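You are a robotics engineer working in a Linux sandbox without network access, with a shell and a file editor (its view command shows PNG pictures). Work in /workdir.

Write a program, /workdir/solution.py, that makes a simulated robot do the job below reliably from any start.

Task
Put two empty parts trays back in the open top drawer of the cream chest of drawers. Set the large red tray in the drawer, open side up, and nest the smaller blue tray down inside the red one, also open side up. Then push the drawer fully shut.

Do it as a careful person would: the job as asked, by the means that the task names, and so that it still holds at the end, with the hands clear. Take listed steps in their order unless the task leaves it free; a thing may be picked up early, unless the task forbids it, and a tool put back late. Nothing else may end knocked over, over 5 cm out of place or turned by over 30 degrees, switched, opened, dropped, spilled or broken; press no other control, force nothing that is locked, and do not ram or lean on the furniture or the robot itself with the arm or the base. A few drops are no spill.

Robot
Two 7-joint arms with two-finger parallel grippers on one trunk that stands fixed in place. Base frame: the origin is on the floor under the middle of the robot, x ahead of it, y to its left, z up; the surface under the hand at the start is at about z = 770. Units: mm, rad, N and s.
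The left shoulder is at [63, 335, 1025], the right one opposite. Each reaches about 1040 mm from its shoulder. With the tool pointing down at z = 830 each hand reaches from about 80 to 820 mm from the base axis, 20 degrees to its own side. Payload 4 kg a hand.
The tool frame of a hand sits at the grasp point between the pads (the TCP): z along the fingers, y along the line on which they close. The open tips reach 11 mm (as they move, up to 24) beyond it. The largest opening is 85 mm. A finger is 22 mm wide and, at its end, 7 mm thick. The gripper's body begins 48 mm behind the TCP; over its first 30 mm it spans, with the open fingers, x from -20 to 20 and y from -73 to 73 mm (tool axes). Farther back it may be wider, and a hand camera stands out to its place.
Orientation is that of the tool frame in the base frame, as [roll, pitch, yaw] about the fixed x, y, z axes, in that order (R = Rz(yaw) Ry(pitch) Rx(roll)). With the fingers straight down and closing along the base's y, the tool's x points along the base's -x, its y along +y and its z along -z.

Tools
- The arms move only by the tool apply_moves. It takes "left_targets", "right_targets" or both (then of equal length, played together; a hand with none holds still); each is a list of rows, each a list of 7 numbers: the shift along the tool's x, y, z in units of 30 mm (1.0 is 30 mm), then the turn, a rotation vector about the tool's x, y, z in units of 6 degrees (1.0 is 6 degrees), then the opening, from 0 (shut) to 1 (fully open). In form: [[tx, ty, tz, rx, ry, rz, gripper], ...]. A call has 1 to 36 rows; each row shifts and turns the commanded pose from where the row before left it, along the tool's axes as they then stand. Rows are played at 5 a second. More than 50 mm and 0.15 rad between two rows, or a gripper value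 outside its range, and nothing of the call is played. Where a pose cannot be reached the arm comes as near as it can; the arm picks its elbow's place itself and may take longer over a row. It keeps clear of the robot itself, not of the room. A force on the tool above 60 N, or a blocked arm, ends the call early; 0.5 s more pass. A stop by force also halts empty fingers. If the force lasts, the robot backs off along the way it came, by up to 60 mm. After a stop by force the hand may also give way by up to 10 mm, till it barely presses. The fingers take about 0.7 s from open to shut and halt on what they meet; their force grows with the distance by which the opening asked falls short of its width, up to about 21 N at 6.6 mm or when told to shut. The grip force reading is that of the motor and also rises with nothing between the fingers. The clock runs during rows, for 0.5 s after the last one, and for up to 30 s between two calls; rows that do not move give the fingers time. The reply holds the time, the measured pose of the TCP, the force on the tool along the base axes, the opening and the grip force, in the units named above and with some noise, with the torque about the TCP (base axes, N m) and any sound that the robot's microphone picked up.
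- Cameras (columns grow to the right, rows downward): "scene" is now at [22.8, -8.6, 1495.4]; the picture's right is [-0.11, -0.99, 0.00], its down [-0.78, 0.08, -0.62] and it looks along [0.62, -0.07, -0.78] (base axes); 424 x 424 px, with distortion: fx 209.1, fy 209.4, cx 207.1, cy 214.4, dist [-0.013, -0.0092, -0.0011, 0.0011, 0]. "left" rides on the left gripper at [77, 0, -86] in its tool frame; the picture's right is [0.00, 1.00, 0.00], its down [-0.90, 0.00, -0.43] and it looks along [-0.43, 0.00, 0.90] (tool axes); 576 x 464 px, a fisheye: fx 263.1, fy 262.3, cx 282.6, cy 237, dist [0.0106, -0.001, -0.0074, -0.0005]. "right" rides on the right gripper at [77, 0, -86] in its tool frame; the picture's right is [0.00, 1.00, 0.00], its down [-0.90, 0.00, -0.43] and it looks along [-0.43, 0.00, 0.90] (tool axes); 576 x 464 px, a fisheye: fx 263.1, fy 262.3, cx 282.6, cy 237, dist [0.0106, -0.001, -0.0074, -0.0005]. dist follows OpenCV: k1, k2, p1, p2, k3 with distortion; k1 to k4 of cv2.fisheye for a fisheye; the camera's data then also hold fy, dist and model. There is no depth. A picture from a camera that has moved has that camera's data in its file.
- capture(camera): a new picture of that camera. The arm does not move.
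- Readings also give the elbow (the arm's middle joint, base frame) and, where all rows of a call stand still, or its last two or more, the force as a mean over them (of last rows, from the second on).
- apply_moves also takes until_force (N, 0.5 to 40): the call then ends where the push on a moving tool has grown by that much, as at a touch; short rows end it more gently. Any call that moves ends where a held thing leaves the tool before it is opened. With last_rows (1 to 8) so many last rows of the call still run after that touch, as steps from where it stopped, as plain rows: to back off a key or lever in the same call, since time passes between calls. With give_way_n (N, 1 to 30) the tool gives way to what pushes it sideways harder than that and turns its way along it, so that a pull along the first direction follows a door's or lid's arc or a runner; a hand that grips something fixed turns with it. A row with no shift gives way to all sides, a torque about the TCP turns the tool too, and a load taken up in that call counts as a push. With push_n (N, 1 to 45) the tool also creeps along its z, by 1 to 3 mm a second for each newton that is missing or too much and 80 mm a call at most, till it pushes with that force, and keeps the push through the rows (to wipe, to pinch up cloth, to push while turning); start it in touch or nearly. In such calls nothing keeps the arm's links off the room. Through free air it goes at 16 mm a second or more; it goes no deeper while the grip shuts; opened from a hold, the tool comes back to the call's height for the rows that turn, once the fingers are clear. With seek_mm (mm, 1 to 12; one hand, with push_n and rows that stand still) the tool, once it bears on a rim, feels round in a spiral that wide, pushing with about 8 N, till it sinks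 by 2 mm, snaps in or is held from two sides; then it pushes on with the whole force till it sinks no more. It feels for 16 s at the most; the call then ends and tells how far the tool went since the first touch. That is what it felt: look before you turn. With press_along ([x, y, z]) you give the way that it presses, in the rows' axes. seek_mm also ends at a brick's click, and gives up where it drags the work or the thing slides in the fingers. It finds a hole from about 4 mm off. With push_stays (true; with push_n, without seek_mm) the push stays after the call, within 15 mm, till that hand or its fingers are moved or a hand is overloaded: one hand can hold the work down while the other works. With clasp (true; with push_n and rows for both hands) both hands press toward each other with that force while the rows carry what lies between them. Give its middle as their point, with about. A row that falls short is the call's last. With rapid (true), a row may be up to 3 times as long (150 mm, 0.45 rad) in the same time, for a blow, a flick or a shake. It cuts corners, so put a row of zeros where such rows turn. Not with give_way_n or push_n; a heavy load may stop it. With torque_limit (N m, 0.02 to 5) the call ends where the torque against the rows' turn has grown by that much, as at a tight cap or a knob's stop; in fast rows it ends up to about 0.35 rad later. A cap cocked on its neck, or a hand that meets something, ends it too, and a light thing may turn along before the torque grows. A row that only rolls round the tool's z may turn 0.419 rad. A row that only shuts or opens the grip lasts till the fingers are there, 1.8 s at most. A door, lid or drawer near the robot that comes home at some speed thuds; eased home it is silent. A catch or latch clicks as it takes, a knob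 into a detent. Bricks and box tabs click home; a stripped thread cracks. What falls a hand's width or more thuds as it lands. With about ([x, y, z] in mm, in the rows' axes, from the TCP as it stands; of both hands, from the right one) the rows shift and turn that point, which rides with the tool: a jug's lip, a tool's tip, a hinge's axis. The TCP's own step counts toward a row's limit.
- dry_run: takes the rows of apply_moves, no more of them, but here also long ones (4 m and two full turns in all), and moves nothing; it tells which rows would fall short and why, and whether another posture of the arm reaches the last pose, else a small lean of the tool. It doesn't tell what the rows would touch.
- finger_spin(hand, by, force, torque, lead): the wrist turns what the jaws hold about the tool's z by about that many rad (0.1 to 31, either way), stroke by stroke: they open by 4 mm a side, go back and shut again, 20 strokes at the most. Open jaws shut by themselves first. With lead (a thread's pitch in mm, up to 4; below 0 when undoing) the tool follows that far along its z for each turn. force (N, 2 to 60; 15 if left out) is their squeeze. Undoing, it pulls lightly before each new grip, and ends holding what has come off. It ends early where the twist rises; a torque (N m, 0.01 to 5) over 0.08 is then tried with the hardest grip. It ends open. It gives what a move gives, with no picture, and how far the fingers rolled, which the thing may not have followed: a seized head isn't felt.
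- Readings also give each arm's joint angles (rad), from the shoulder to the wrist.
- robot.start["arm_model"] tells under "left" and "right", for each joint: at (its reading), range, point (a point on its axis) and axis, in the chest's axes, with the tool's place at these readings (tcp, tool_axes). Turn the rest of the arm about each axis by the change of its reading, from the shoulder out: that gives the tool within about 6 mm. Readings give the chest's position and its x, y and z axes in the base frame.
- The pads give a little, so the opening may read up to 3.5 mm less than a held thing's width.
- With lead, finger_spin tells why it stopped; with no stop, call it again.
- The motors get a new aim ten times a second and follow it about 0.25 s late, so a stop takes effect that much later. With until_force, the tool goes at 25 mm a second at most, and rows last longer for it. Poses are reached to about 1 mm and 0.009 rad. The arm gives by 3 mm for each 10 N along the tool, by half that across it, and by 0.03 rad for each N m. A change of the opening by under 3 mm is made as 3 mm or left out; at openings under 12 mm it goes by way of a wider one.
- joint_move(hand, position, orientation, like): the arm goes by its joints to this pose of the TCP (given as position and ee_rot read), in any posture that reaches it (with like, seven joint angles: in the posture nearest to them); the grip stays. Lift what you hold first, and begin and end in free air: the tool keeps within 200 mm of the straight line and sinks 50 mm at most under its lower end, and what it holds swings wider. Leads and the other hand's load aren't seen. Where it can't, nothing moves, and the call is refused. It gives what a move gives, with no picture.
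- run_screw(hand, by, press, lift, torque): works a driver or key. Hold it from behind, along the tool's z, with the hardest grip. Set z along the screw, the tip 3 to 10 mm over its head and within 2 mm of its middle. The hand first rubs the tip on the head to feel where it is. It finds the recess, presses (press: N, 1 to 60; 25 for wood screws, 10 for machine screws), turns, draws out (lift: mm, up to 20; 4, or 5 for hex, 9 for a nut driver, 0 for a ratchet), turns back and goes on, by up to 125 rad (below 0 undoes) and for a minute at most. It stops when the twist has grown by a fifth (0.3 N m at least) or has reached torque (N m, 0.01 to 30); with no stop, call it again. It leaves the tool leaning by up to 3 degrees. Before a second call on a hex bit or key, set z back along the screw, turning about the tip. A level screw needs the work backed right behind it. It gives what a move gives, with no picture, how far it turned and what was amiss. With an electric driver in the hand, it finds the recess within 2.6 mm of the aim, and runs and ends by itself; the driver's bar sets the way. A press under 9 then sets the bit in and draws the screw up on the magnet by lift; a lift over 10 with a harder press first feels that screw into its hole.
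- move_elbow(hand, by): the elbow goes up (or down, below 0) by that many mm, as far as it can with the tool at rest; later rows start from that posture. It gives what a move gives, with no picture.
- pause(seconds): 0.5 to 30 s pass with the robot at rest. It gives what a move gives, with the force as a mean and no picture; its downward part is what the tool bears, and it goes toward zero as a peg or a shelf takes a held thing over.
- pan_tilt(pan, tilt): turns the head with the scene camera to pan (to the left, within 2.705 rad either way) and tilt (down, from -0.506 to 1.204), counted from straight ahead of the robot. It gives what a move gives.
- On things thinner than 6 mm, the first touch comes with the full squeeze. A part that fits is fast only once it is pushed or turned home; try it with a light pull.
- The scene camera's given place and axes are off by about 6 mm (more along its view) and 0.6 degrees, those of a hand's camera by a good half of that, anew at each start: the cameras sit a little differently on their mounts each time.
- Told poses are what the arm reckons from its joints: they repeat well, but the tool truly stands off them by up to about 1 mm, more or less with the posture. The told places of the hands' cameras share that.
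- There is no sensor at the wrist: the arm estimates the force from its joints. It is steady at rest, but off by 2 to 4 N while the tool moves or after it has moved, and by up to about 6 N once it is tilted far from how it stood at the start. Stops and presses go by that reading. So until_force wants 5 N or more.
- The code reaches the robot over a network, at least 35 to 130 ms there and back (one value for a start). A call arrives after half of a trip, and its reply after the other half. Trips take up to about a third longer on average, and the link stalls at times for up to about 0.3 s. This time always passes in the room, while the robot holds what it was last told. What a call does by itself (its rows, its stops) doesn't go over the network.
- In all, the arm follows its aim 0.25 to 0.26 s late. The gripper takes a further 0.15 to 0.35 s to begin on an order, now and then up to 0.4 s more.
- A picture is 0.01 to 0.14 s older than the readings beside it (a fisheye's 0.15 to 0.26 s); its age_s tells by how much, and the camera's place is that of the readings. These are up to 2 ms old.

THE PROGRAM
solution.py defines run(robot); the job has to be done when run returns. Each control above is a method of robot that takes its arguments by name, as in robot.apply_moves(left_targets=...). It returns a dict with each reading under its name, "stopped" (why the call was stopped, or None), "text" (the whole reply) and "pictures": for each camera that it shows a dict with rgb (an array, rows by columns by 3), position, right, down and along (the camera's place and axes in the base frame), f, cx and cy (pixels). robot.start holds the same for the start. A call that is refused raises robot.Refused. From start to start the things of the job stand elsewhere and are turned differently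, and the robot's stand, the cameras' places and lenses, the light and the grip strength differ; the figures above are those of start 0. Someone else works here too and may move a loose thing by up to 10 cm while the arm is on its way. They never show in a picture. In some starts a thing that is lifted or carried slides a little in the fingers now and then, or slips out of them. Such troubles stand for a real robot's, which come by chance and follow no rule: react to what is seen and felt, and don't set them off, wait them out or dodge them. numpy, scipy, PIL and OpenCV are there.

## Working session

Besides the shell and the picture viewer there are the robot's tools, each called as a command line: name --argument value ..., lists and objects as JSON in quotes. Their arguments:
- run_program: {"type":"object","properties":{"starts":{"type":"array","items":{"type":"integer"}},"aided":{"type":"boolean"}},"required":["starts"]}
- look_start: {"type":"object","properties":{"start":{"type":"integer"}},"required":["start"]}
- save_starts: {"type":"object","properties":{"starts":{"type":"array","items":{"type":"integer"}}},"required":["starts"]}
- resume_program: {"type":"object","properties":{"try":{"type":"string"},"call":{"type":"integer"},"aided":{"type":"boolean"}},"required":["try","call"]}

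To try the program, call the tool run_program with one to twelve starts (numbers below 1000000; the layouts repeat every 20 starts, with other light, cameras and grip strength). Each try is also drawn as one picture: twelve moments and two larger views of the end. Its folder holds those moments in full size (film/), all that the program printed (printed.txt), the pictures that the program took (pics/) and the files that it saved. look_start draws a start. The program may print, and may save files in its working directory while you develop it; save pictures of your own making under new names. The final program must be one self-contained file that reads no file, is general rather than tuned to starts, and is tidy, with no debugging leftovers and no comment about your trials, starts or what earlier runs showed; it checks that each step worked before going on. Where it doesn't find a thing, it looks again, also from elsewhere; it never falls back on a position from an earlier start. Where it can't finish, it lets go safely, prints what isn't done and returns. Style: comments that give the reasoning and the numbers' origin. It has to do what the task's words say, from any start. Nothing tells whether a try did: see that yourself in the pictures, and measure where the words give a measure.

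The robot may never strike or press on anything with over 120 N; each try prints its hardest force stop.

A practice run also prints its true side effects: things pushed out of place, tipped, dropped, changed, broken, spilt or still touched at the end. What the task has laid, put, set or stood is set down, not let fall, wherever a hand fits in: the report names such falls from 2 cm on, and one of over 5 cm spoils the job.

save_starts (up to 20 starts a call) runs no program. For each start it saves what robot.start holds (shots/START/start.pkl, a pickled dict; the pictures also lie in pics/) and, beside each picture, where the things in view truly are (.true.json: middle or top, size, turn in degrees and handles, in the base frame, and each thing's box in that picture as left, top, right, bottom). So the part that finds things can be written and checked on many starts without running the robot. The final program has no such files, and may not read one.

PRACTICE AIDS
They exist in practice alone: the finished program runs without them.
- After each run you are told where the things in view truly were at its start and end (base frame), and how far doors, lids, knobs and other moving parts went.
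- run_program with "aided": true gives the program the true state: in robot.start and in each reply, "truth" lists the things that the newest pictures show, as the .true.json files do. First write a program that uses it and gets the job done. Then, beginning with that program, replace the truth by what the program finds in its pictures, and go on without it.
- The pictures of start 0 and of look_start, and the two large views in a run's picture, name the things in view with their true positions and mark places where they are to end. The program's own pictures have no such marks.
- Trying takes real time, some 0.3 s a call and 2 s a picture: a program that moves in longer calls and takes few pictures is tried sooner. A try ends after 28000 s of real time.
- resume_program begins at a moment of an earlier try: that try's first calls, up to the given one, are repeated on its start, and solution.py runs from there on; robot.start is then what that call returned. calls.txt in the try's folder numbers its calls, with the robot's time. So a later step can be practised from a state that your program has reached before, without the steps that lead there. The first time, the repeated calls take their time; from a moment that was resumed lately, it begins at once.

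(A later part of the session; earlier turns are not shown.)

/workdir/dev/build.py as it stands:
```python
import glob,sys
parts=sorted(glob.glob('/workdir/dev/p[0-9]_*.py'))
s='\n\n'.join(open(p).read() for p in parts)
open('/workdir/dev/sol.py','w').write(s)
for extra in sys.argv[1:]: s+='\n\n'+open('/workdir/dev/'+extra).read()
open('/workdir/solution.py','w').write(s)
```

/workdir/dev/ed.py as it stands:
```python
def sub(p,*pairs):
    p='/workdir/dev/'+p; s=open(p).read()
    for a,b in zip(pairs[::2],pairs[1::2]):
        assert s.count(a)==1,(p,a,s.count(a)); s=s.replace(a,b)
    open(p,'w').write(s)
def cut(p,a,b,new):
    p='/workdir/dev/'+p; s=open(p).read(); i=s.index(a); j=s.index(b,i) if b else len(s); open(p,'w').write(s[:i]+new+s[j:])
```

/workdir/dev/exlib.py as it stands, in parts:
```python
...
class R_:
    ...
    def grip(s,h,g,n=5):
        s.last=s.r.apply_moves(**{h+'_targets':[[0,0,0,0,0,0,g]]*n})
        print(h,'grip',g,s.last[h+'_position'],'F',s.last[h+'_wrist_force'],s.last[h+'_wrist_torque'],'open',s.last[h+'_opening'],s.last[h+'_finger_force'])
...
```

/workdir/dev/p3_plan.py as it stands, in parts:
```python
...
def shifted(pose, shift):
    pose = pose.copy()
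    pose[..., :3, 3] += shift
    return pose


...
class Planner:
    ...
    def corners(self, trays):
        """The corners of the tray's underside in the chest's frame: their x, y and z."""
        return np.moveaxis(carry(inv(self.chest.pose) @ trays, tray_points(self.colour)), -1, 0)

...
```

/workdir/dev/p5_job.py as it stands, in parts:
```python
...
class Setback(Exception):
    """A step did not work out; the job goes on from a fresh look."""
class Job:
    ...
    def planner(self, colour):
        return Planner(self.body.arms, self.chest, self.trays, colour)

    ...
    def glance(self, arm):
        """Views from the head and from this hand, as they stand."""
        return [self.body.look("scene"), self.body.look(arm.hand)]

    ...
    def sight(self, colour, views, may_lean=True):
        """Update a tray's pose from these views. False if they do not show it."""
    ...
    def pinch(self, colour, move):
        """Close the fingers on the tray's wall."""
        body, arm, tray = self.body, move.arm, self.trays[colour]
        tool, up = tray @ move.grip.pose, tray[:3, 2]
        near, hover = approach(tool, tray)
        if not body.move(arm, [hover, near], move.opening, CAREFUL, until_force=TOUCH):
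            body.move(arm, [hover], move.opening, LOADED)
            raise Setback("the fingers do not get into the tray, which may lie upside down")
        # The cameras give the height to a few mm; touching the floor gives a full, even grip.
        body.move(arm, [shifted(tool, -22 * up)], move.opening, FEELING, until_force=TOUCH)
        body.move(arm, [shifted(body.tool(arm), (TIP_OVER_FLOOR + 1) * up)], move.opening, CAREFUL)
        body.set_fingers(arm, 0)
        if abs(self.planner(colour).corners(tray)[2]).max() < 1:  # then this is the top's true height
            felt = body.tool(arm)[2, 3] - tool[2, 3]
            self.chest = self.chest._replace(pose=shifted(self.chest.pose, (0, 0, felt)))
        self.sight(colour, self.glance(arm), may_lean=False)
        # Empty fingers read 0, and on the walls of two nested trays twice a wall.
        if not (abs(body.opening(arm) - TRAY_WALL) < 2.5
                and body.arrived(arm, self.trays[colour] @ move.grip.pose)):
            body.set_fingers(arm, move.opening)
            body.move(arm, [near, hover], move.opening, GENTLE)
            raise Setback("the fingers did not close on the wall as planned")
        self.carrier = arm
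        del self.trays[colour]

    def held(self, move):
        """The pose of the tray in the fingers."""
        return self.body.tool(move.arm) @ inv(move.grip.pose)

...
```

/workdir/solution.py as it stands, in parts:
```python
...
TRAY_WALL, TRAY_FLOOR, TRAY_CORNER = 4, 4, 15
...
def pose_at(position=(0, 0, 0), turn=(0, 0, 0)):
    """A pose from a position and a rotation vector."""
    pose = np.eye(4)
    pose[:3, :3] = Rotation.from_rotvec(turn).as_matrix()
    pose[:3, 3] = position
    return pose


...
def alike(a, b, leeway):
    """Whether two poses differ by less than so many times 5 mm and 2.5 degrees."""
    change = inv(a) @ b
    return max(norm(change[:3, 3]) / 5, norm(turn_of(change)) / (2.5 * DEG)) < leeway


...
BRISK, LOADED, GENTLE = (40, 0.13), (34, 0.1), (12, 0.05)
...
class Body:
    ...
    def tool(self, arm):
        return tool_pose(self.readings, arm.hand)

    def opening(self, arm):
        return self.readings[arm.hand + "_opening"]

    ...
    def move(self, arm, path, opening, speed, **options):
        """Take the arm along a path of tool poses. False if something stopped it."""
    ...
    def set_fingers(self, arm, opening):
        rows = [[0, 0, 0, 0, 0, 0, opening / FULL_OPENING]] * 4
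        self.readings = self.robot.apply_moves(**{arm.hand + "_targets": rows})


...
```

```bash
cd /workdir && cat dev/p2_vision.py
```

```text
# ---------------------------------------------------------------------------- vision

def colour_channels(rgb):
    """Maps from 0 to about 1 in which each sought thing stands out from its surroundings."""
    image = cv2.GaussianBlur(rgb.astype(np.float32), (0, 0), 0.6)
    # The robot, the chest's top and the floor are grey: dull pixels give the colour cast.
    some = image[::4, ::4].reshape(-1, 3)
    dull = some[(some.min(1) > 0.7 * some.max(1)) & (some.max(1) > 30) & (some.max(1) < 240)]
    if len(dull):
        image = image / np.median(dull / dull[:, 1:2], axis=0)
    r, g, b = image.transpose(2, 0, 1)

    def tray(excess, level):
        # The ratio is 0.22 or more on a tray, and about 0.08 on its mirror image in the
        # glossy top. The 110 keeps the grain of dark places from counting as colour.
        return np.clip((excess / (level + 110) - 0.08) / 0.14, 0, 1)

    return {"red": tray(np.minimum(r - 1.6 * g + 0.6 * b, r - b), r),  # nought on grey and wood
            "blue": tray(np.minimum.reduce([b - r, 3 * (g - r), 3 * (b - g)]), b),  # not violet
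            "green": tray(1.4 * (g - np.maximum(r, b)), g),  # a paler colour
            "wood": np.clip(np.minimum(r - b, 2 * (g - b)) / (r + 40) / 0.3, 0, 1),
            "pale": np.log(b + 20),
            "dark": -np.log(r + 20)}


class View:
    """One picture, with its camera and the boxes of the robot that stand in its way."""

    def __init__(self, camera, picture, screens, mount):
        self.camera, self.picture, self.screens = camera, picture, screens
        self.mount = mount  # how the camera sits on its mount: a small shift and turn
        self.eye = np.array(picture["position"], float)
        self.axes = np.array([picture["right"], picture["down"], picture["along"]], float)
        self.channels = colour_channels(np.asarray(picture["rgb"]))

    def project(self, points, mount_change=0):
        """The pixels at which points show."""
        mount = self.mount + mount_change
        local = (points - self.eye) @ self.axes.T - mount[:3]
        x, y, z = (local - np.cross(mount[3:], local)).T
        p = self.picture
        k = p["dist"]
        if p["model"] == "fisheye":
            radius = np.hypot(x, y) + 1e-9
            angle = np.arctan2(radius, z)
            a2 = np.minimum(angle, 1.3)**2
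            scale = angle * (1 + a2 * (k[0] + a2 * (k[1] + a2 * (k[2] + a2 * k[3])))) / radius
            u, v = x * scale, y * scale
        else:
            x, y = x / np.maximum(z, 1), y / np.maximum(z, 1)
            r2 = np.minimum(x * x + y * y, 3)  # the lens formulas hold within the picture only
            scale = 1 + r2 * (k[0] + r2 * (k[1] + r2 * k[4]))
            u = x * scale + 2 * k[2] * x * y + k[3] * (r2 + 2 * x * x)
            v = y * scale + 2 * k[3] * x * y + k[2] * (r2 + 2 * y * y)
        return np.stack([p["f"] * u + p["cx"], p["fy"] * v + p["cy"]], -1)

    def sees(self, points, screens=()):
        """Which points lie in the picture, hidden neither by the robot nor by the screens."""
        pixels = self.project(points)
        size = self.channels["red"].shape[::-1]
        seen = ((pixels > 3) & (pixels < np.subtract(size, 4))).all(-1)
        seen &= unit(points - self.eye) @ self.axes[2] > np.cos(61 * DEG)  # a fisheye's rim
        for box in [*self.screens, *screens]:
            seen[seen] = ~box.hides(self.eye, points[seen])
        return seen

    def read(self, channel, pixels):
        return map_coordinates(self.channels[channel], [pixels[..., 1], pixels[..., 0]],
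                               order=1, mode="nearest")

    def values(self, channel, points, screens=()):
        """A channel's values where points show in the picture; NaN for points out of sight."""
        flat = points.reshape(-1, 3)
        values = np.where(self.sees(flat, screens), self.read(channel, self.project(flat)), np.nan)
        return values.reshape(points.shape[:-1])


# Points on an outline, each with the outline's direction and a direction into the thing,
# the channel in which the thing stands out, and whether it slides with the drawer.
Edge = namedtuple("Edge", "points along inward channel slides")

# support: the share of the visible outline that lies on an edge in the pictures.
# spread: the uncertainty that is left in x, y, z, the three turns and the drawer's way.
Fit = namedtuple("Fit", "pose out mounts support spread")

# How far a camera's shift, turn and blur (in pixels) may differ from what is assumed.
HEAD_CAMERA_PLAY = (5, 5, 5, 0.6 * DEG, 0.6 * DEG, 0.6 * DEG, 0.7)
HAND_CAMERA_PLAY = (2.5, 2.5, 2.5, 0.3 * DEG, 0.3 * DEG, 0.3 * DEG, 0.7)


def silhouette(low, high, eye, corner=0.0, spacing=8):
    """Outline of an upright box with rounded corners as an eye sees it, in the box's frame."""
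    low, high = np.array(low, float), np.array(high, float)
    middle, half = (low + high) / 2, (high - low) / 2 - (corner, corner, 0)
    points, normals = [], []
    for quarter in range(4):
        normal, along, bevel = (np.array([np.cos(a), np.sin(a), 0])
                                for a in (quarter + np.array([0, 1, 0.5])) * np.pi / 2)
        depth, reach = abs(normal) @ half, abs(along) @ half
        steps = np.linspace(-reach, reach, 2 * int(reach / spacing) + 3)[1:-1]
        points += [*(normal * (depth + corner) + along * steps[:, None])]
        normals += [normal] * len(steps)
        if corner:
            points.append(normal * depth + along * reach + bevel * corner)
            normals.append(bevel)
    points, normals = np.array(points) + middle, np.array(normals)
    # Seen from above, a wall that faces the eye ends at its foot, any other at its rim.
    faces_eye = ((eye - points) * normals).sum(1) > 0
    points[:, 2] = np.where(faces_eye == (eye[2] > middle[2]), low[2], high[2])
    return points, np.cross((0, 0, 1), normals), unit(middle - points)


def find_edges(view, edge, pose, mount_change, screens, reach):
    """Search the picture across the outline, reach mm to each side, for the thing's border.

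    Gives the outline's points that have a border near them, the pixels of that border, the
    search directions, their uncertainty in pixels, and how many points were in sight.
    """
    points = carry(pose, edge.points)
    # The sight test is made just outside the outline, so that a thing doesn't hide itself.
    outside = carry(pose, edge.points - 3 * np.sign(edge.inward))
    seen = view.sees(outside, screens)
    points = points[seen]
    pixels = view.project(points, mount_change)
    along, inward = (view.project(points + way[seen] @ pose[:3, :3].T, mount_change) - pixels
                     for way in (edge.along, edge.inward))
    outward = unit(along[:, ::-1] * (1, -1))
    outward *= -np.sign((outward * inward).sum(1, keepdims=True))
    per_mm = view.picture["f"] / norm(points - view.eye, axis=1)
    share = np.linspace(-1, 1, 41)
    offsets = np.clip(reach * per_mm, 3, 60)[:, None] * share
    line = pixels[:, None] + offsets[..., None] * outward[:, None]
    step = 1.2 * outward[:, None]
    drop = view.read(edge.channel, line - step) - view.read(edge.channel, line + step)
    best = (drop * (1 - 0.4 * share**2)).argmax(1)  # of two like edges, take the nearer
    rows = np.arange(len(best))
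    near_best = abs(offsets - offsets[rows, best, None]) < 2
    weight = np.maximum(drop - 0.6 * drop[rows, best, None], 0) * near_best + 1e-9
    bleed = 0.6 if edge.channel in TRAY_SIZE else 0.0  # pixels by which strong colours blur out
    border = pixels + ((weight * offsets).sum(1) / weight.sum(1) - bleed)[:, None] * outward
    found = drop[rows, best] > 0.2
    noise = np.hypot(0.6, per_mm)  # of the picture, and 1 mm of the model's rounded edges
    return edge.points[seen][found], border[found], outward[found], noise[found], seen.sum()


def fit_outline(views, model, pose, freedom, out=0.0, reaches=(30, 20, 12, 7, 5)):
    """Move a model until its outline lies on the edges in all views.

    model(eye, pose, out) gives the outline's Edges and the boxes that may hide them.
    freedom says how far x, y, z, the three turns and the drawer's way may be off. Each
    camera's seat on its mount is fitted along, within its stated tolerance, and so is its
    blur, which makes a thing look larger or smaller by a part of a pixel.
    """
    cameras = sorted({view.camera for view in views})
    slots = {camera: 7 + 7 * i + np.arange(7) for i, camera in enumerate(cameras)}
    prior = np.concatenate([freedom] + [HEAD_CAMERA_PLAY if camera == "scene" else HAND_CAMERA_PLAY
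                                        for camera in cameras])
    change = np.zeros(len(prior))

    def misses(change, match):
        view, slides, points, border, outward, noise = match
        points = carry(pose @ pose_at(change[:3], change[3:6]), points + (slides * change[6], 0, 0))
        *mount, blur = change[slots[view.camera]]
        return (((view.project(points, mount) - border) * outward).sum(1) + blur) / noise

    for reach in reaches:
        now = pose @ pose_at(change[:3], change[3:6])
        matches, in_sight = [], 0
        for view in views:
            edges, screens = model(carry(inv(now), [view.eye])[0], now, out + change[6])
            for edge in edges:
                mount = change[slots[view.camera][:6]]
                points, *rest, count = find_edges(view, edge, now, mount, screens, reach)
                in_sight += count
                if len(points):
                    matches.append((view, edge.slides, points - (edge.slides * change[6], 0, 0), *rest))
        for _ in range(3):  # Gauss-Newton steps, in units of the prior
            normal, slope = np.eye(len(prior)), change / prior
            for match in matches:
                miss = misses(change, match)
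                jacobian = np.zeros((len(miss), len(prior)))
                for i in [*range(7), *slots[match[0].camera]]:
                    jacobian[:, i] = (misses(change + 1e-3 * np.diag(prior)[i], match) - miss) / 1e-3
                # Far misses are other things' edges. Neighbouring points share their errors,
                # so each counts for only a fifth of a measurement.
                weighted = jacobian.T * 0.2 / (1 + (miss / max(1, reach / 6))**2)
                normal += weighted @ jacobian
                slope += weighted @ miss
            change -= np.linalg.solve(normal, slope) * prior
    on_edge = sum((abs(misses(change, match)) < 2).sum() for match in matches)
    return Fit(pose @ pose_at(change[:3], change[3:6]), out + change[6],
               {view.camera: view.mount + change[slots[view.camera][:6]] for view in views},
               on_edge / max(in_sight, 20), np.sqrt(np.diag(inv(normal))) * prior)


CHEST_SEEN = 0.55  # support from which a fit is believed: the true one has about 0.8, false ones 0.2


def chest_model(eye, pose, out):
    """The front edge of the dark top, the drawer's wooden sides and its cream front."""
    chest = Chest(pose, out)
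    top = silhouette((-800, -CHEST_HALF_WIDTH, -1), (0, CHEST_HALF_WIDTH, 0), eye, spacing=16)
    wood = silhouette((0, -DRAWER_HALF_OUTSIDE, DRAWER_UNDERSIDE),
                      (max(out - 25, 0), DRAWER_HALF_OUTSIDE, DRAWER_SIDE_TOP), eye)
    edges = [Edge(*(part[top[0][:, 0] > -1] for part in top), "dark", 0),
             Edge(*(part[abs(wood[0][:, 1]) > DRAWER_HALF_OUTSIDE - 1] for part in wood), "wood", 1),
             Edge(*silhouette(*chest.front(), eye, spacing=10), "pale", 1)]
    return edges, chest.solids()


def fit_chest(views, chest, reaches=(30, 20, 12, 7, 5)):
    freedom = (40, 40, 10, 1e-4, 1e-4, 5 * DEG, 40)  # it stands level
    return fit_outline(views, chest_model, chest.pose, freedom, chest.out, reaches)


def search_chest(view):
    """Find the chest in a picture of the head camera, knowing nothing of where it stands."""
    def contrast(channel, poses, inside, outside):
        step = view.values(channel, carry(poses, inside)) - view.values(channel, carry(poses, outside))
        return np.nansum(np.clip(step, -0.8, 0.8), axis=-1)

    # The top's front edge is the long line with dark behind it and cream or wood before it.
    along = np.arange(-1000, 1001, 50)
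    lines = np.array([pose_at((-away * np.cos(yaw), -away * np.sin(yaw), CHEST_HEIGHT), (0, 0, yaw))
                      for yaw, away in grid(np.arange(110, 251, 2) * DEG, np.arange(150, 900, 15))])
    score = contrast("dark", lines, grid([-16], along, [0]), grid([16], along, [0]))
    fits = []
    for _ in range(3):
        line = lines[score.argmax()]
        score[norm(lines[:, :3, 3] - line[:3, 3], axis=1) < 70] = -np.inf
        # Along that line, the drawer is where wood ends on both sides: at the foot of a
        # side that faces the camera, else at its rim.
        eye = carry(inv(line), [view.eye])[0]
        places, sides = np.arange(-900, 901, 10), 0
        for side in (-1, 1):
            walls = np.array([grid(np.arange(30, 200, 20), [y],
                                   [DRAWER_UNDERSIDE if side * (eye[1] - y) > 0 else DRAWER_SIDE_TOP])
                              for y in places + side * DRAWER_HALF_OUTSIDE])
            for gap in (15, 35):
                sides += contrast("wood", line, walls - (0, side * gap, 0), walls + (0, side * gap, 0))
        pose = line @ pose_at((0, places[sides.argmax()], 0))
        # It stands out (by 420 mm at the most) as far as the wood goes on.
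        outs = np.arange(100, 431, 5)
        fronts = np.array([grid([out], np.linspace(-200, 200, 17), [DRAWER_FRONT_TOP]) for out in outs])
        ends = sum(contrast("wood", pose, fronts - (back, 0, 0), fronts - (10, 0, 0)) for back in (35, 50))
        fits.append(fit_chest([view], Chest(pose, outs[ends.argmax()])))
    return max(fits, key=lambda fit: fit.support)


# How far a tray may be off in x, y, z and the three turns: lying flat on a known surface,
# and lying anyhow.
FLAT = (60, 60, 3, 1e-4, 1e-4, 20 * DEG, 1)
LOOSE = (60, 60, 50, 25 * DEG, 25 * DEG, 25 * DEG, 1)
# A true fit in good view has a support near 1; in shade or half hidden it may have less.
SURELY_SEEN, FAIRLY_SEEN = 0.92, 0.7


def fit_tray(views, colour, pose, freedom, screens, reaches=(30, 20, 12, 7, 5)):
    half = np.multiply(TRAY_SIZE[colour], (0.5, 0.5, 1))

    def model(eye, *_):
        return [Edge(*silhouette(half * (-1, -1, 0), half, eye, TRAY_CORNER), colour, 0)], screens

    return fit_outline(views, model, pose, freedom, reaches=reaches)


def search_tray(views, colour, chest, screens):
    """Rough poses at which a tray may lie on the chest or in the drawer, likeliest first."""
    length, width, height = TRAY_SIZE[colour]
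    cell, found = 10, []
    around = np.arange(-190, 191, cell)
    for level, xs, ys in [(0, np.arange(-700, 150, cell), np.arange(-800, 801, cell)),
                          (DRAWER_FLOOR, np.arange(-200, chest.out, cell), np.arange(-220, 221, cell))]:
        # A cell is under the tray only if its foot and its top show the colour in every view.
        shown = np.fmin.reduce([view.values(colour, carry(chest.pose, grid(xs, ys, [level + z])), screens)
                                for view in views for z in (5, height - 5)])
        gain = 4 if level else 2  # in the drawer there is shade, and no mirror image to beware of
        evidence = np.nan_to_num(np.minimum(gain * shown - 1, 1)).reshape(len(xs), len(ys))
        best = (0.15, None)  # the least share of a tray that has to show
        for yaw in np.arange(0, 180, 5) * DEG:
            local = carry(pose_at(turn=(0, 0, -yaw)), grid(around, around, [0]))
            shape = (abs(local) < (length / 2, width / 2, 1)).all(1).reshape(len(around), -1)
            cover = cv2.filter2D(evidence, -1, shape / shape.sum(), borderType=cv2.BORDER_CONSTANT)
            i, j = np.unravel_index(cover.argmax(), cover.shape)
            if cover[i, j] > best[0]:
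                best = (cover[i, j], chest.pose @ pose_at((xs[i], ys[j], level), (0, 0, yaw)))
        if best[1] is not None:
            found.append(best)
    return [pose for _, pose in sorted(found, key=lambda item: -item[0])]


def find_tray(views, colour, chest, screens, last=None, may_lean=True):
    """The Fit of a tray that is not held, or None. last is where it was seen before."""
    def merit(fit):
        return fit.support if max(fit.spread[:2]) < 35 else 0

    def flat_fit(pose):
        flat = chest.flatten(pose)
        return flat is not None and fit_tray(views, colour, flat, FLAT, screens)

    def loose_fits(pose):
        fit = fit_tray(views, colour, pose, LOOSE, screens, (50, 40, 30, 20, 12, 7, 5))
        return flat_fit(fit.pose), fit

    def attempts():
        """Fits from the likeliest guess to the least likely; a tray mostly lies flat."""
        if last is not None:
            yield from loose_fits(last) if chest.flatten(last) is None else [flat_fit(last)]
        rough = search_tray(views, colour, chest, screens)
        yield from map(flat_fit, rough)
        if may_lean:
            leans = [(0, 0, 0), (0.4, 0, 0), (-0.4, 0, 0), (0, 0.4, 0), (0, -0.4, 0)]
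            for pose, lean in product(rough, leans):
                yield from loose_fits(pose @ pose_at((0, 0, 25), lean))

    fits = []
    for fit in filter(None, attempts()):
        if merit(fit) > SURELY_SEEN:
            return fit
        fits.append(fit)
    # A leaning fit has more freedom to match by chance, so it has to be clearly better.
    best = max(fits, key=lambda fit: merit(fit) - 0.05 * (tilt_of(fit.pose) > DEG), default=None)
    return best if best and merit(best) > FAIRLY_SEEN else None
```

```bash
cd /workdir && cat dev/p3_plan.py dev/p4_body.py; cat dev/hook.py; cat dev/ed.py
```

```text
# ---------------------------------------------------------------------------- planning

FINGERS_DOWN = pose_at(turn=(np.pi, 0, 0))
TIP_OVER_FLOOR = 4   # gap between the inner finger and the tray's floor in a grip
CARRY_HEIGHT = 68    # of a tray's underside over the chest: clears the 50 mm of the red tray
HOVER_HEIGHT = 70    # of the hand over its grip: the tips are then 30 mm above the rim
NEAR_HEIGHT = 16     # of the hand over its grip, from where it goes straight down
LEAST_SLACK = 0.05   # to a joint's stop
ROLL_RESERVE = 0.35  # the wrist's roll shifts about this much with the elbow's place
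LEG_POSES = 8        # poses on each leg of a way

# A way to hold a tray: the tool's pose in the tray's frame, the wall (quarter turns from +x,
# so even for the short ones), and how much worse it is than an upright grip at the middle.
Grip = namedtuple("Grip", "pose wall cost")

# One move of a tray; final says whether the target is its place in the drawer.
Move = namedtuple("Move", "arm grip opening target final")


def between(a, b, share):
    """The pose that lies a share of the way from a to b."""
    pose = a @ pose_at(turn=share * turn_of(inv(a) @ b))
    pose[:3, 3] += share * (b[:3, 3] - a[:3, 3])
    return pose


def through(*poses, count=LEG_POSES):
    """Evenly spaced poses on the straight legs from each pose to the next."""
    return np.array([poses[0]] + [between(a, b, (i + 1) / count)
                                  for a, b in zip(poses, poses[1:]) for i in range(count)])


def shifted(pose, shift):
    pose = pose.copy()
    pose[..., :3, 3] += shift
    return pose


def column(tools):
    """The poses that a hand passes on its way straight up out of the drawer."""
    return np.array([shifted(tools, (0, 0, rise)) for rise in range(0, 200, 33)])


def hand_points(opening):
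    """Points on the hand's hull in the tool's frame, measured from its side views."""
    pad = opening / 2
    ring = [(np.cos(a), np.sin(a)) for a in np.arange(8) * np.pi / 4]
    swept = np.linspace(2, pad + 7, 6)  # the fingers, and the way they go when they shut
    half = np.vstack([grid([-11, 11], swept, [FINGER_TIP, 8, -10]),
                      grid([-18, 18], [pad + 25], [-18]),                         # their links
                      grid([-18, 18], [pad * 0.6 + 45], [-40]),
                      grid([-20, 20], [pad / 4 + 64], [-60]),                     # knuckles
                      grid([-20, 20], [0], [-48]),                                # palm
                      [(70, 14, -90), (90, 14, -80), (99, 14, -100)],             # camera
                      grid([42, 70], [45], [-140, -162])])                        # housing
    wrist = [(radius * c, radius * s, -back) for c, s in ring
             for radius, back in ((39, 100), (39, 140), (39, 170), (39, 200), (42, 240), (48, 310))]
    return np.vstack([half, half * (1, -1, 1), wrist])


def clearance(poses, points, solids):
    """For each pose, the least distance between the points that ride on it and the solids."""
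    placed = carry(poses, points)
    return np.min([box.distance(placed).min(-1) for box in solids], axis=0)


def grips_on(colour):
    """Pinches on each wall. The hand may lean within the wall's plane, which keeps the pads
    flat on it and lengthens the reach; toward the hand's camera there is less room for it."""
    size = TRAY_SIZE[colour]
    grips = []
    for wall, flip, lean, aside in product(range(4), (0, np.pi), (-20, -10, 0, 10, 20, 30, 40, 50),
                                           (0, -0.12, 0.12, -0.28, 0.28)):
        aside *= size[1 - wall % 2]
        tip = FINGER_TIP * np.cos(lean * DEG) + 11 * abs(np.sin(lean * DEG))
        place = ((size[wall % 2] - TRAY_WALL) / 2, aside, TRAY_FLOOR + TIP_OVER_FLOOR + tip)
        pose = (pose_at(turn=(0, 0, wall * np.pi / 2)) @ pose_at(place, (0, 0, np.pi / 2 + flip))
                @ pose_at(turn=(np.pi, 0, 0)) @ pose_at(turn=(0, lean * DEG, 0)))
        grips.append(Grip(pose, wall, (lean / 30)**2 + (aside / 30)**2))
    return grips


def approach(tool, tray):
    """Two poses over a grip: one straight above it, and the hover pose.

    The hover pose lies back along the fingers, which takes no more reach than the grip.
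    """
    up, back = tray[..., :3, 2], -tool[..., :3, 2]
    near = shifted(tool, NEAR_HEIGHT * up)
    return near, shifted(near, back * (HOVER_HEIGHT - NEAR_HEIGHT) / (back * up).sum(-1, keepdims=True))


def strain(arm, tools):
    """A cost that grows toward the joints' stops, and is infinite beyond them."""
    slack, roll = arm.posture(tools)
    slack = np.minimum(slack, arm.limit[6] - ROLL_RESERVE - abs(roll))
    return np.where(slack > LEAST_SLACK, (np.maximum(0.3 - slack, 0) / 0.15)**2, np.inf)


def can_follow(arm, tools, least_slack=0):
    """Whether the arm can go along these poses without a joint running into its stop."""
    slack, roll = arm.posture(tools)
    return slack.min() > least_slack and abs(np.unwrap(roll)).max() < arm.limit[6] - ROLL_RESERVE


def crowding(room, least):
    """A cost for less than 25 mm of room, infinite under the least room."""
    return np.where(room > least, (np.maximum(25 - room, 0) / 12)**2, np.inf)


class Planner:
    """Chooses hand, grip and way for one tray, given the chest and the other trays."""

    def __init__(self, arms, chest, trays, colour):
        self.arms, self.chest, self.colour = arms, chest, colour
        self.others = {other: pose for other, pose in trays.items() if other != colour}
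        self.neighbours = [box for item in self.others.items() for box in tray_solids(*item)]
        self.solids = chest.solids() + self.neighbours
        self.opening_depth = chest.out + DRAWER_INNER_FRONT

    def corners(self, trays):
        """The corners of the tray's underside in the chest's frame: their x, y and z."""
        return np.moveaxis(carry(inv(self.chest.pose) @ trays, tray_points(self.colour)), -1, 0)

    def in_drawer(self, tray):
        return self.corners(tray)[2].min() < DRAWER_FRONT_TOP

    def fits_opening(self, tray):
        """Whether a tray at this pose can go straight in and out of the drawer, with 8 mm to spare."""
        x, y, _ = self.corners(tray)
        return min(x.min(), self.opening_depth - x.max(), DRAWER_HALF_INSIDE - abs(y).max()) > 8

    def places(self, wall):
        """Where the tray may end up when held by this wall: with that end left or right."""
        if wall % 2 or (self.colour == "blue" and "red" not in self.others):
            return []
        if self.colour == "red":
            # Mid-drawer there are 64 mm beside the tray, just what the knuckles take.
            base = self.chest.pose @ pose_at((self.opening_depth / 2, 0, DRAWER_FLOOR), (0, 0, np.pi / 2))
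            shift = 24
        else:
            # Of the 42 mm of play in the red tray, the outer finger needs a part.
            base, shift = self.others["red"] @ pose_at((0, 0, TRAY_FLOOR)), 5
        away = pose_at((shift if wall else -shift, 0, 0))
        return [place for place in (base @ away, base @ pose_at(turn=(0, 0, np.pi)) @ away)
                if self.fits_opening(place)]

    def room_cost(self, tools, opening):
        """The fingers may come close to things, the rest of the hand should not."""
        points = hand_points(opening)
        fingers = points[:, 2] > -20
        return np.where(clearance(tools, points[fingers], self.solids) > 2,
                        crowding(clearance(tools, points[~fingers], self.solids), 7), np.inf)

    def place_cost(self, arm, tool):
        """The cost of lowering the hand into the drawer to this pose."""
        cost = strain(arm, np.array([tool, shifted(tool, (0, 0, CARRY_HEIGHT - DRAWER_FLOOR))])).max()
        return cost + self.room_cost(column(tool), 12).max() if np.isfinite(cost) else np.inf

    def routes(self, hold, start, target):
        """Ways for the tray to get above the target, as lists of its poses, best first."""
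        def at_carry_height(tray):
            return shifted(tray, (0, 0, max(CARRY_HEIGHT - self.corners(tray)[2].min(), 0)))

        def at_depth(tray, x):
            return shifted(tray, (x - self.corners(tray)[0].mean()) * self.chest.pose[:3, 0])

        near, lifted = rise = [tool @ inv(hold) for tool in approach(start @ hold, start)]
        if self.corners(start)[2].min() > NEAR_HEIGHT:  # it is in the air already
            rise = [start]
        if self.in_drawer(start) and self.in_drawer(target):
            hull = tray_points(self.colour, 18, (0, TRAY_SIZE[self.colour][2]))
            for low in ([near, lifted, shifted(target, (0, 0, HOVER_HEIGHT))],
                        [near, shifted(target, (0, 0, NEAR_HEIGHT)), shifted(target, (0, 0, HOVER_HEIGHT))]):
                if clearance(through(*low)[1:], hull, self.solids).min() > -3:
                    yield low
        if self.in_drawer(start) and not self.fits_opening(lifted):
            # Square it up about the grip and bring it out from under the top.
            askew = np.pi / 2 - yaw_of(inv(self.chest.pose) @ start) % np.pi
            pivot = pose_at((lifted @ hold)[:3, 3])
            square = pivot @ pose_at(turn=(0, 0, askew)) @ inv(pivot) @ lifted
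            rise.append(at_depth(square, self.opening_depth / 2))
        rise.append(at_carry_height(rise[-1]))
        end = at_carry_height(target)
        if self.in_drawer(target) and not self.in_drawer(start):
            # Stay over the chest up to the drawer, so that a tray that slips does not end on the floor.
            for x in (-110, -60, -10, 40):
                yield [*rise, at_depth(end, x), end]
        yield [*rise, end]

    def way(self, arm, hold, start, target, slacks=(0,)):
        """Tool poses that carry the tray from start to above the target, or None."""
        # Crates stand at the back of the chest: swing no deeper than trays lie anyway.
        deepest = min(self.corners(start)[0].min() - 25, -450)
        farthest = max(self.corners(start)[0].max() + 25, self.chest.out)
        for slack, route in product(slacks, self.routes(hold, start, target)):
            # Turning about the tray's middle sweeps least; about the grip it needs less reach.
            for tools in (through(*route) @ hold, through(*(pose @ hold for pose in route))):
                x = self.corners(tools @ inv(hold))[0]
                if (can_follow(arm, tools, slack) and deepest < x.min() and x.max() < farthest
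                        and clearance(tools[1:], hand_points(TRAY_WALL), self.solids).min() > 3):
                    return tools
        return None

    def picks(self, tray):
        """(cost, arm, grip, opening) for each way to take the tray from where it lies."""
        grips = grips_on(self.colour)
        tools = tray @ np.array([grip.pose for grip in grips])
        near, hover = approach(tools, tray)
        stages = np.array([tools, near, *(column(hover) if self.in_drawer(tray) else [hover])])
        picks = []
        for arm in self.arms:
            costs = strain(arm, stages[:3]).max(0)
            usable = np.flatnonzero(np.isfinite(costs))
            # Wide fingers forgive more; narrow ones get into a gap beside another tray.
            for opening, extra in ((44, 0), (16, 3)):
                room = self.room_cost(stages[:, usable], opening).max(0)
                picks += [(costs[i] + grips[i].cost + cost + extra, arm, grips[i], opening)
                          for i, cost in zip(usable, room) if np.isfinite(cost)]
                usable = usable[~np.isfinite(room)]
        return picks

    def endings(self):
        """(cost, arm, grip, place) for each easy way to set the tray down at its place."""
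        endings = [(self.place_cost(arm, place @ grip.pose) + grip.cost, arm, grip, place)
                   for grip in grips_on(self.colour) if grip.cost < 1.2
                   for place in self.places(grip.wall) for arm in self.arms]
        return [ending for ending in endings if np.isfinite(ending[0])]

    def can_carry(self, arm, grip, tray, target):
        return self.way(arm, grip.pose, tray, target) is not None

    def free_spots(self):
        """Poses on the front part of the chest's top that keep a hand's room to other trays."""
        spots = self.chest.pose @ [pose_at((x, y, 0), (0, 0, yaw * DEG)) for x, y, yaw in grid(
            [-125, -175, -225, -275], np.arange(-560, 561, 40), np.arange(0, 360, 22.5))]
        x, y, _ = self.corners(spots)
        spots = spots[(x.max(1) < -20) & (abs(y).max(1) < CHEST_HALF_WIDTH - 30)]
        if not self.neighbours:
            return spots
        return spots[clearance(spots, tray_points(self.colour, 6, [5]), self.neighbours) > 55]

    def direct_move(self, tray, picks):
        """The cost and the Move that take the tray to its place with one grip."""
        options = [(cost + self.place_cost(arm, place @ grip.pose) + norm(turn_of(inv(tray) @ place)) / 2,
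                    Move(arm, grip, opening, place, True))
                   for cost, arm, grip, opening in picks for place in self.places(grip.wall)]
        for cost, move in sorted(options, key=lambda option: option[0]):
            if np.isfinite(cost) and self.can_carry(move.arm, move.grip, tray, move.target):
                return cost, move
        return np.inf, None

    def staged_move(self, tray, picks):
        """The cost and the Move to a spot on the chest from which the tray can go to its place.

        While there is no way to that place, any spot will do.
        """
        spots, endings = self.free_spots(), self.endings()
        if not (len(spots) and picks):
            return np.inf, None

        def leg_costs(cost, arm, grip, other_end):
            tools = spots @ grip.pose
            turn = (yaw_of(spots) - yaw_of(other_end) + np.pi) % (2 * np.pi) - np.pi
            cost = (cost + strain(arm, np.array([tools, *approach(tools, spots)])).max(0)
                    + abs(turn) / 2 + norm(spots[:, :3, 3] - other_end[:3, 3], axis=1) / 500)
            # The wrist rolls against the turn; a full circle's difference means through its stop.
            roll = arm.posture(tools)[1] - arm.posture(other_end @ grip.pose)[1]
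            return np.where(abs(roll + turn) < np.pi, cost, np.inf)

        first = np.array([leg_costs(cost, arm, grip, tray) for cost, arm, grip, _ in picks])
        second = np.array([leg_costs(*ending) for ending in endings] or [np.zeros(len(spots))])
        total = first.min(0) + second.min(0)
        for i in np.argsort(total)[:min(np.isfinite(total).sum(), 60)]:
            if endings:
                _, arm, grip, place = endings[second[:, i].argmin()]
                if not self.can_carry(arm, grip, spots[i], place):
                    continue
            _, arm, grip, opening = picks[first[:, i].argmin()]
            if self.can_carry(arm, grip, tray, spots[i]):
                return total[i], Move(arm, grip, opening, spots[i], False)
        return np.inf, None

    def next_move(self, tray, picks=None):
        """The best next Move of the tray, or None. A second grip has to be worth its while."""
        picks = picks or self.picks(tray)
        cost, move = self.direct_move(tray, picks)
        if cost > 6:
            staged_cost, staged = self.staged_move(tray, picks)
            if staged_cost + 3 < cost:
                return staged
        return move

    def push(self, tray):
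        """An arm, and the two ends of a stroke that pushes the tray from inside toward its place."""
        ways = {tuple((inv(tray) @ place)[:2, 3].round()) for *_, place in self.endings()}
        for way in sorted(ways, key=norm):
            for axis in np.argsort(-np.abs(way)):
                ahead = tray[:3, axis] * np.sign(way[axis])
                contact = TRAY_SIZE[self.colour][axis] / 2 - TRAY_WALL - 9  # shut fingers: 14 x 22 mm
                for length, quarter, arm in product(np.arange(abs(way[axis]), 5, -15), range(4), self.arms):
                    middle = tray @ pose_at((0, 0, FINGER_TIP + 20), (0, 0, quarter * np.pi / 2))
                    stroke = [shifted(middle @ FINGERS_DOWN, (contact + step) * ahead) for step in (-15, length)]
                    if all(np.isfinite(self.place_cost(arm, tool)) for tool in stroke):
                        return arm, *stroke
        return None
# ---------------------------------------------------------------------------- motion

# Speeds as mm and rad for a row; the rows' limits are 50 mm and 0.15 rad.
BRISK, LOADED, GENTLE = (40, 0.13), (34, 0.1), (12, 0.05)
CAREFUL, FEELING = (5, 0.03), (2.5, 0.02)
TOUCH = 7  # N; the force reading wanders by up to 4 N while the arm moves


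def paced(poses, speed):
    """Poses for the rows along a path, starting and ending gently."""
    lengths = [max(norm(b[:3, 3] - a[:3, 3]) / speed[0], norm(turn_of(inv(a) @ b)) / speed[1], 1e-6)
               for a, b in zip(poses, poses[1:])]
    marks = np.concatenate([[0], np.cumsum(lengths)])
    count = int(np.ceil(marks[-1])) + 2
    steps = np.minimum(np.minimum(np.arange(count), np.arange(count)[::-1]) + 1, 3)
    places = np.interp(np.cumsum([0, *steps]) / steps.sum() * marks[-1], marks, np.arange(len(poses)))
    legs = np.minimum(places.astype(int), len(poses) - 2)
    return [between(poses[leg], poses[leg + 1], place - leg) for leg, place in zip(legs, places)]


def rolled(arm, tool, roll):
    """The tool turned about its fingers' axis so that the wrist has this roll."""
    return tool @ pose_at(turn=(0, 0, roll - arm.posture(tool)[1]))


def swing(arm, a, b):
    """A path for the empty hand, in an arc about the shoulder and clear of the wrist's stop."""
    def turned(tool, angle):
        return pose_at(arm.shoulder, (0, 0, angle)) @ shifted(tool, -arm.shoulder)

    ends = np.array([a, b])
    rolls, bearings = arm.posture(ends)[1], arm.bearing(ends)
    path = through(*(turned(rolled(arm, end, 0), -bearing) for end, bearing in zip(ends, bearings)), count=12)
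    return [rolled(arm, turned(tool, bearing), roll)
            for tool, bearing, roll in zip(path, np.linspace(*bearings, 13), np.linspace(*rolls, 13))]


class Body:
    """The robot with its latest readings."""

    def __init__(self, robot):
        self.robot, self.readings = robot, robot.start
        self.arms = [Arm(robot.start, hand) for hand in HANDS]
        self.mounts = {camera: np.zeros(6) for camera in ("scene", *HANDS)}

    def tool(self, arm):
        return tool_pose(self.readings, arm.hand)

    def opening(self, arm):
        return self.readings[arm.hand + "_opening"]

    def look(self, camera):
        picture = self.robot.capture(camera=camera)["pictures"][camera]
        screens = [box for arm in self.arms for box in arm.outline(self.readings)]
        return View(camera, picture, screens, self.mounts[camera])

    def face(self, point):
        """Turn the head toward a point."""
        x, y, z = point - self.robot.start["pictures"]["scene"]["position"]
        tilt = np.clip(np.arctan2(-z, np.hypot(x, y)), 0, 1.2)
        self.readings = self.robot.pan_tilt(pan=float(np.arctan2(y, x)), tilt=float(tilt))

    def move(self, arm, path, opening, speed, **options):
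        """Take the arm along a path of tool poses. False if something stopped it."""
        poses = paced([self.tool(arm), *path], speed)
        steps = [inv(a) @ b for a, b in zip(poses, poses[1:])]
        rows = np.array([[*step[:3, 3] / 30, *turn_of(step) / (6 * DEG), opening / FULL_OPENING]
                         for step in steps]).tolist()
        for first in range(0, len(rows), 36):
            self.readings = self.robot.apply_moves(**{arm.hand + "_targets": rows[first:first + 36]}, **options)
            if self.readings["stopped"]:
                return False
        return True

    def straighten(self, arm, tool):
        """Go to a pose by the joints, ending with the elbow up and the arm's rolls in mid-range."""
        like = [arm.sense * arm.bearing(tool), 0.3, 0, 1.1, 0, 1.7, 0]
        self.readings = self.robot.joint_move(
            hand=arm.hand, position=tool[:3, 3].tolist(), like=[float(angle) for angle in like],
            orientation=Rotation.from_matrix(tool[:3, :3]).as_euler("xyz").tolist())

    def arrived(self, arm, pose):
        """Rows are relative steps, so a long move may end some 10 mm off; the next one mends that."""
        return alike(self.tool(arm), pose, leeway=3)

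    def set_fingers(self, arm, opening):
        rows = [[0, 0, 0, 0, 0, 0, opening / FULL_OPENING]] * 4
        self.readings = self.robot.apply_moves(**{arm.hand + "_targets": rows})
# development hook
import pickle as _pk, time as _tm
np.set_printoptions(precision=1,suppress=True,linewidth=200)
_T={}; _LOG=[]; _N={'red':'reject tray','blue':'strap tray','green':'passed sample tray'}
_out=open('dbg.txt','w')
def _p(*a): print(*a,file=_out,flush=True)
class _Spy:
    def __init__(s,r): s.r=r; s.start=r.start; s.Refused=r.Refused; s.n=0; s.last=r.start; s.note(r.start)
    def note(s,x):
        for t in x.get('truth',[]): _T[t['name']]=t
    def __getattr__(s,n):
        def f(**k):
            x=getattr(s.r,n)(**k); s.n+=1; s.note(x)
            if n=='capture':
                _LOG.append(dict(n=s.n,camera=k['camera'],picture=x['pictures'][k['camera']],readings={a:b for a,b in s.last.items() if a!='pictures'},truth=dict(_T)))
            elif 'time_s' in x:
                s.last=x
                for h in HANDS:
                    if h+'_targets' in k or k.get('hand')==h:
                        _p('  #%d t%.0f'%(s.n,x['time_s']),h[0],len(k.get(h+'_targets',[])),k.get('until_force',''),np.array(x[h+'_position']),'F',np.array(x[h+'_wrist_force']),'op',x[h+'_opening'],'q',np.round(x[h+'_joint angles'],2).tolist(),(x['stopped'] or '')[:110],x.get('heard',''))
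            return x
        return f
def _err(pose,col):
    t=_T.get(_N[col]); c=carry(pose,[(0,0,TRAY_SIZE[col][2]/2)])[0]
    s='at %s yaw %.0f tilt %.1f'%(c,yaw_of(pose)/DEG,tilt_of(pose)/DEG)
    if t: s+=' ERR %s yaw %.1f truetilt %s'%(c-t['centre'],(yaw_of(pose)/DEG-t['yaw']+90)%180-90,t['tilt'])
    return s
def _wrap(owner,name,after):
    g=globals() if owner is None else None
    f=g[name] if g else getattr(owner,name)
    def w(*a,**k):
        r=f(*a,**k); after(r,*a); return r
    if g: g[name]=w
    else: setattr(owner,name,w)
_wrap(None,'find_tray',lambda r,v,col,*a:_p('find',col,[x.camera for x in v],None if r is None else '%s sup %.2f'%(_err(r.pose,col),r.support)))
def _ch(r,v,*a):
    s=''
    d=_T.get('insole chest second column first drawer'); i=_T.get('insole chest second column first drawer inside')
    if d and i:
        if 'chest' not in _T:
            c=np.array(i['top']); h=np.array(d['handles'][0]); _T['chest']=pose_at(c,(0,0,np.arctan2(h[1]-c[1],h[0]-c[0])))@pose_at((264-d['now'],0,228))
        e=inv(_T['chest'])@r.pose; s='ERR %s yaw %.1f out %.1f'%(e[:3,3],yaw_of(e)/DEG,r.out-d['now'])
    _p('chest',[x.camera for x in v],r.pose[:3,3],'yaw %.1f out %.1f sup %.2f'%(yaw_of(r.pose)/DEG,r.out,r.support),s)
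_wrap(None,'fit_chest',_ch)
def _mv(m,P,*a):
    if m is None: return _p('PLAN none')
    l=inv(P.chest.pose)@m.target; g=m.grip.pose
    _p('PLAN',P.colour,'%s w%d lean%d s%d op%d %s (%d,%d,%d)'%(m.arm.hand,m.grip.wall,round(np.arcsin(g[2,0])/DEG),g[1-m.grip.wall%2,3],m.opening,'final' if m.final else 'spot',l[0,3],l[1,3],yaw_of(l)/DEG))
_wrap(Planner,'next_move',_mv)
_si=Setback.__init__
Setback.__init__=lambda s,m:(_si(s,m),_p('SETBACK',m))[0]
_run=run
def run(robot):
    s=_Spy(robot)
    try: _run(s)
    finally: _pk.dump(dict(start={k:v for k,v in robot.start.items()},log=_LOG),open('log.pkl','wb'))
_wrap(Job,'convey',lambda r,j,path:_p('CONVEY err',(j.body.tool(j.carrier)[:3,3]-path[-1][:3,3])@j.chest.pose[:3,:3],'%.1f deg'%(norm(turn_of(inv(path[-1])@j.body.tool(j.carrier)))/DEG)))
_wrap(Job,'pinch',lambda r,j,*a:_p('LEVEL %.1f'%j.chest.pose[2,3], 'err %.1f'%(j.chest.pose[2,3]-_T['chest'][2,3]) if 'chest' in _T else ''))

def sub(p,*pairs):
    p='/workdir/dev/'+p; s=open(p).read()
    for a,b in zip(pairs[::2],pairs[1::2]):
        assert s.count(a)==1,(p,a,s.count(a)); s=s.replace(a,b)
    open(p,'w').write(s)
def cut(p,a,b,new):
    p='/workdir/dev/'+p; s=open(p).read(); i=s.index(a); j=s.index(b,i) if b else len(s); open(p,'w').write(s[:i]+new+s[j:])
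```

```bash
cd /workdir && cp -r dev /tmp/dev_bak3 2>/dev/null; cat > /tmp/e.py <<'EOF'
import sys; sys.path.insert(0,'/workdir/dev')
from ed import *
cut('p5_job.py','''        if abs(self.planner(colour).corners(tray)[2]).max() < 1:''','''    def held(self, move):''',
'''        if not self.gripped(colour, move):
            body.set_fingers(arm, move.opening)
            body.move(arm, [near, hover], move.opening, GENTLE)
            raise Setback("the fingers did not close on the wall as planned")
        self.carrier = arm
        del self.trays[colour]
        if self.planner(colour).on_top(tray):  # then the touch has measured the chest's height
            felt = body.tool(arm)[2, 3] - tool[2, 3]
            self.chest = self.chest._replace(pose=shifted(self.chest.pose, (0, 0, felt)))

    def gripped(self, colour, move):
        """Whether the fingers hold one wall, and the tray shows in them as planned."""
        # Empty fingers read 0, and on the walls of two nested trays twice a wall.
        if abs(self.body.opening(move.arm) - TRAY_WALL) > 2.5:
            return False
        self.sight(colour, self.glance(move.arm), may_lean=False)
        miss = inv(self.body.tool(move.arm)) @ self.trays[colour] @ move.grip.pose
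        miss[1, 3] /= 3  # across the wall these views are vague, and the fingers know better
        return alike(miss, pose_at(), leeway=3)

''')
sub('p3_plan.py','''    def in_drawer(self, tray):
''','''    def on_top(self, tray):
        return abs(self.corners(tray)[2]).max() < 1

    def in_drawer(self, tray):
''')
EOF
python3 /tmp/e.py && python3 dev/build.py && awk 'length>100' solution.py | wc -l && awk 'length>110' solution.py | wc -l && awk 'length>100 {print FILENAME":"FNR": "length}' dev/p*.py | tr '\n' ' '; python3 -m pyflakes solution.py; python3 -m pycodestyle --max-line-length=100 solution.py | tail -3
```

```text
37
4
dev/p1_geometry.py:131: 102 dev/p2_vision.py:176: 104 dev/p2_vision.py:183: 101 dev/p2_vision.py:196: 101 dev/p2_vision.py:206: 101 dev/p2_vision.py:219: 103 dev/p2_vision.py:237: 102 dev/p2_vision.py:240: 103 dev/p2_vision.py:244: 104 dev/p2_vision.py:245: 107 dev/p2_vision.py:273: 104 dev/p2_vision.py:275: 106 dev/p3_plan.py:90: 104 dev/p3_plan.py:132: 103 dev/p3_plan.py:142: 106 dev/p3_plan.py:160: 102 dev/p3_plan.py:177: 109 dev/p3_plan.py:189: 104 dev/p3_plan.py:248: 106 dev/p3_plan.py:298: 101 dev/p3_plan.py:303: 102 dev/p3_plan.py:304: 108 dev/p3_plan.py:306: 113 dev/p4_body.py:16: 102 dev/p4_body.py:33: 110 dev/p4_body.py:35: 102 dev/p4_body.py:70: 112 dev/p4_body.py:83: 102 dev/p5_job.py:51: 111 dev/p5_job.py:80: 104 dev/p5_job.py:84: 110 dev/p5_job.py:106: 101 dev/p5_job.py:171: 101 dev/p5_job.py:333: 107 dev/p5_job.py:386: 106 dev/p5_job.py:405: 102 dev/p5_job.py:443: 113 
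python3.13: No module named pyflakes
python3.13: No module named pycodestyle
```

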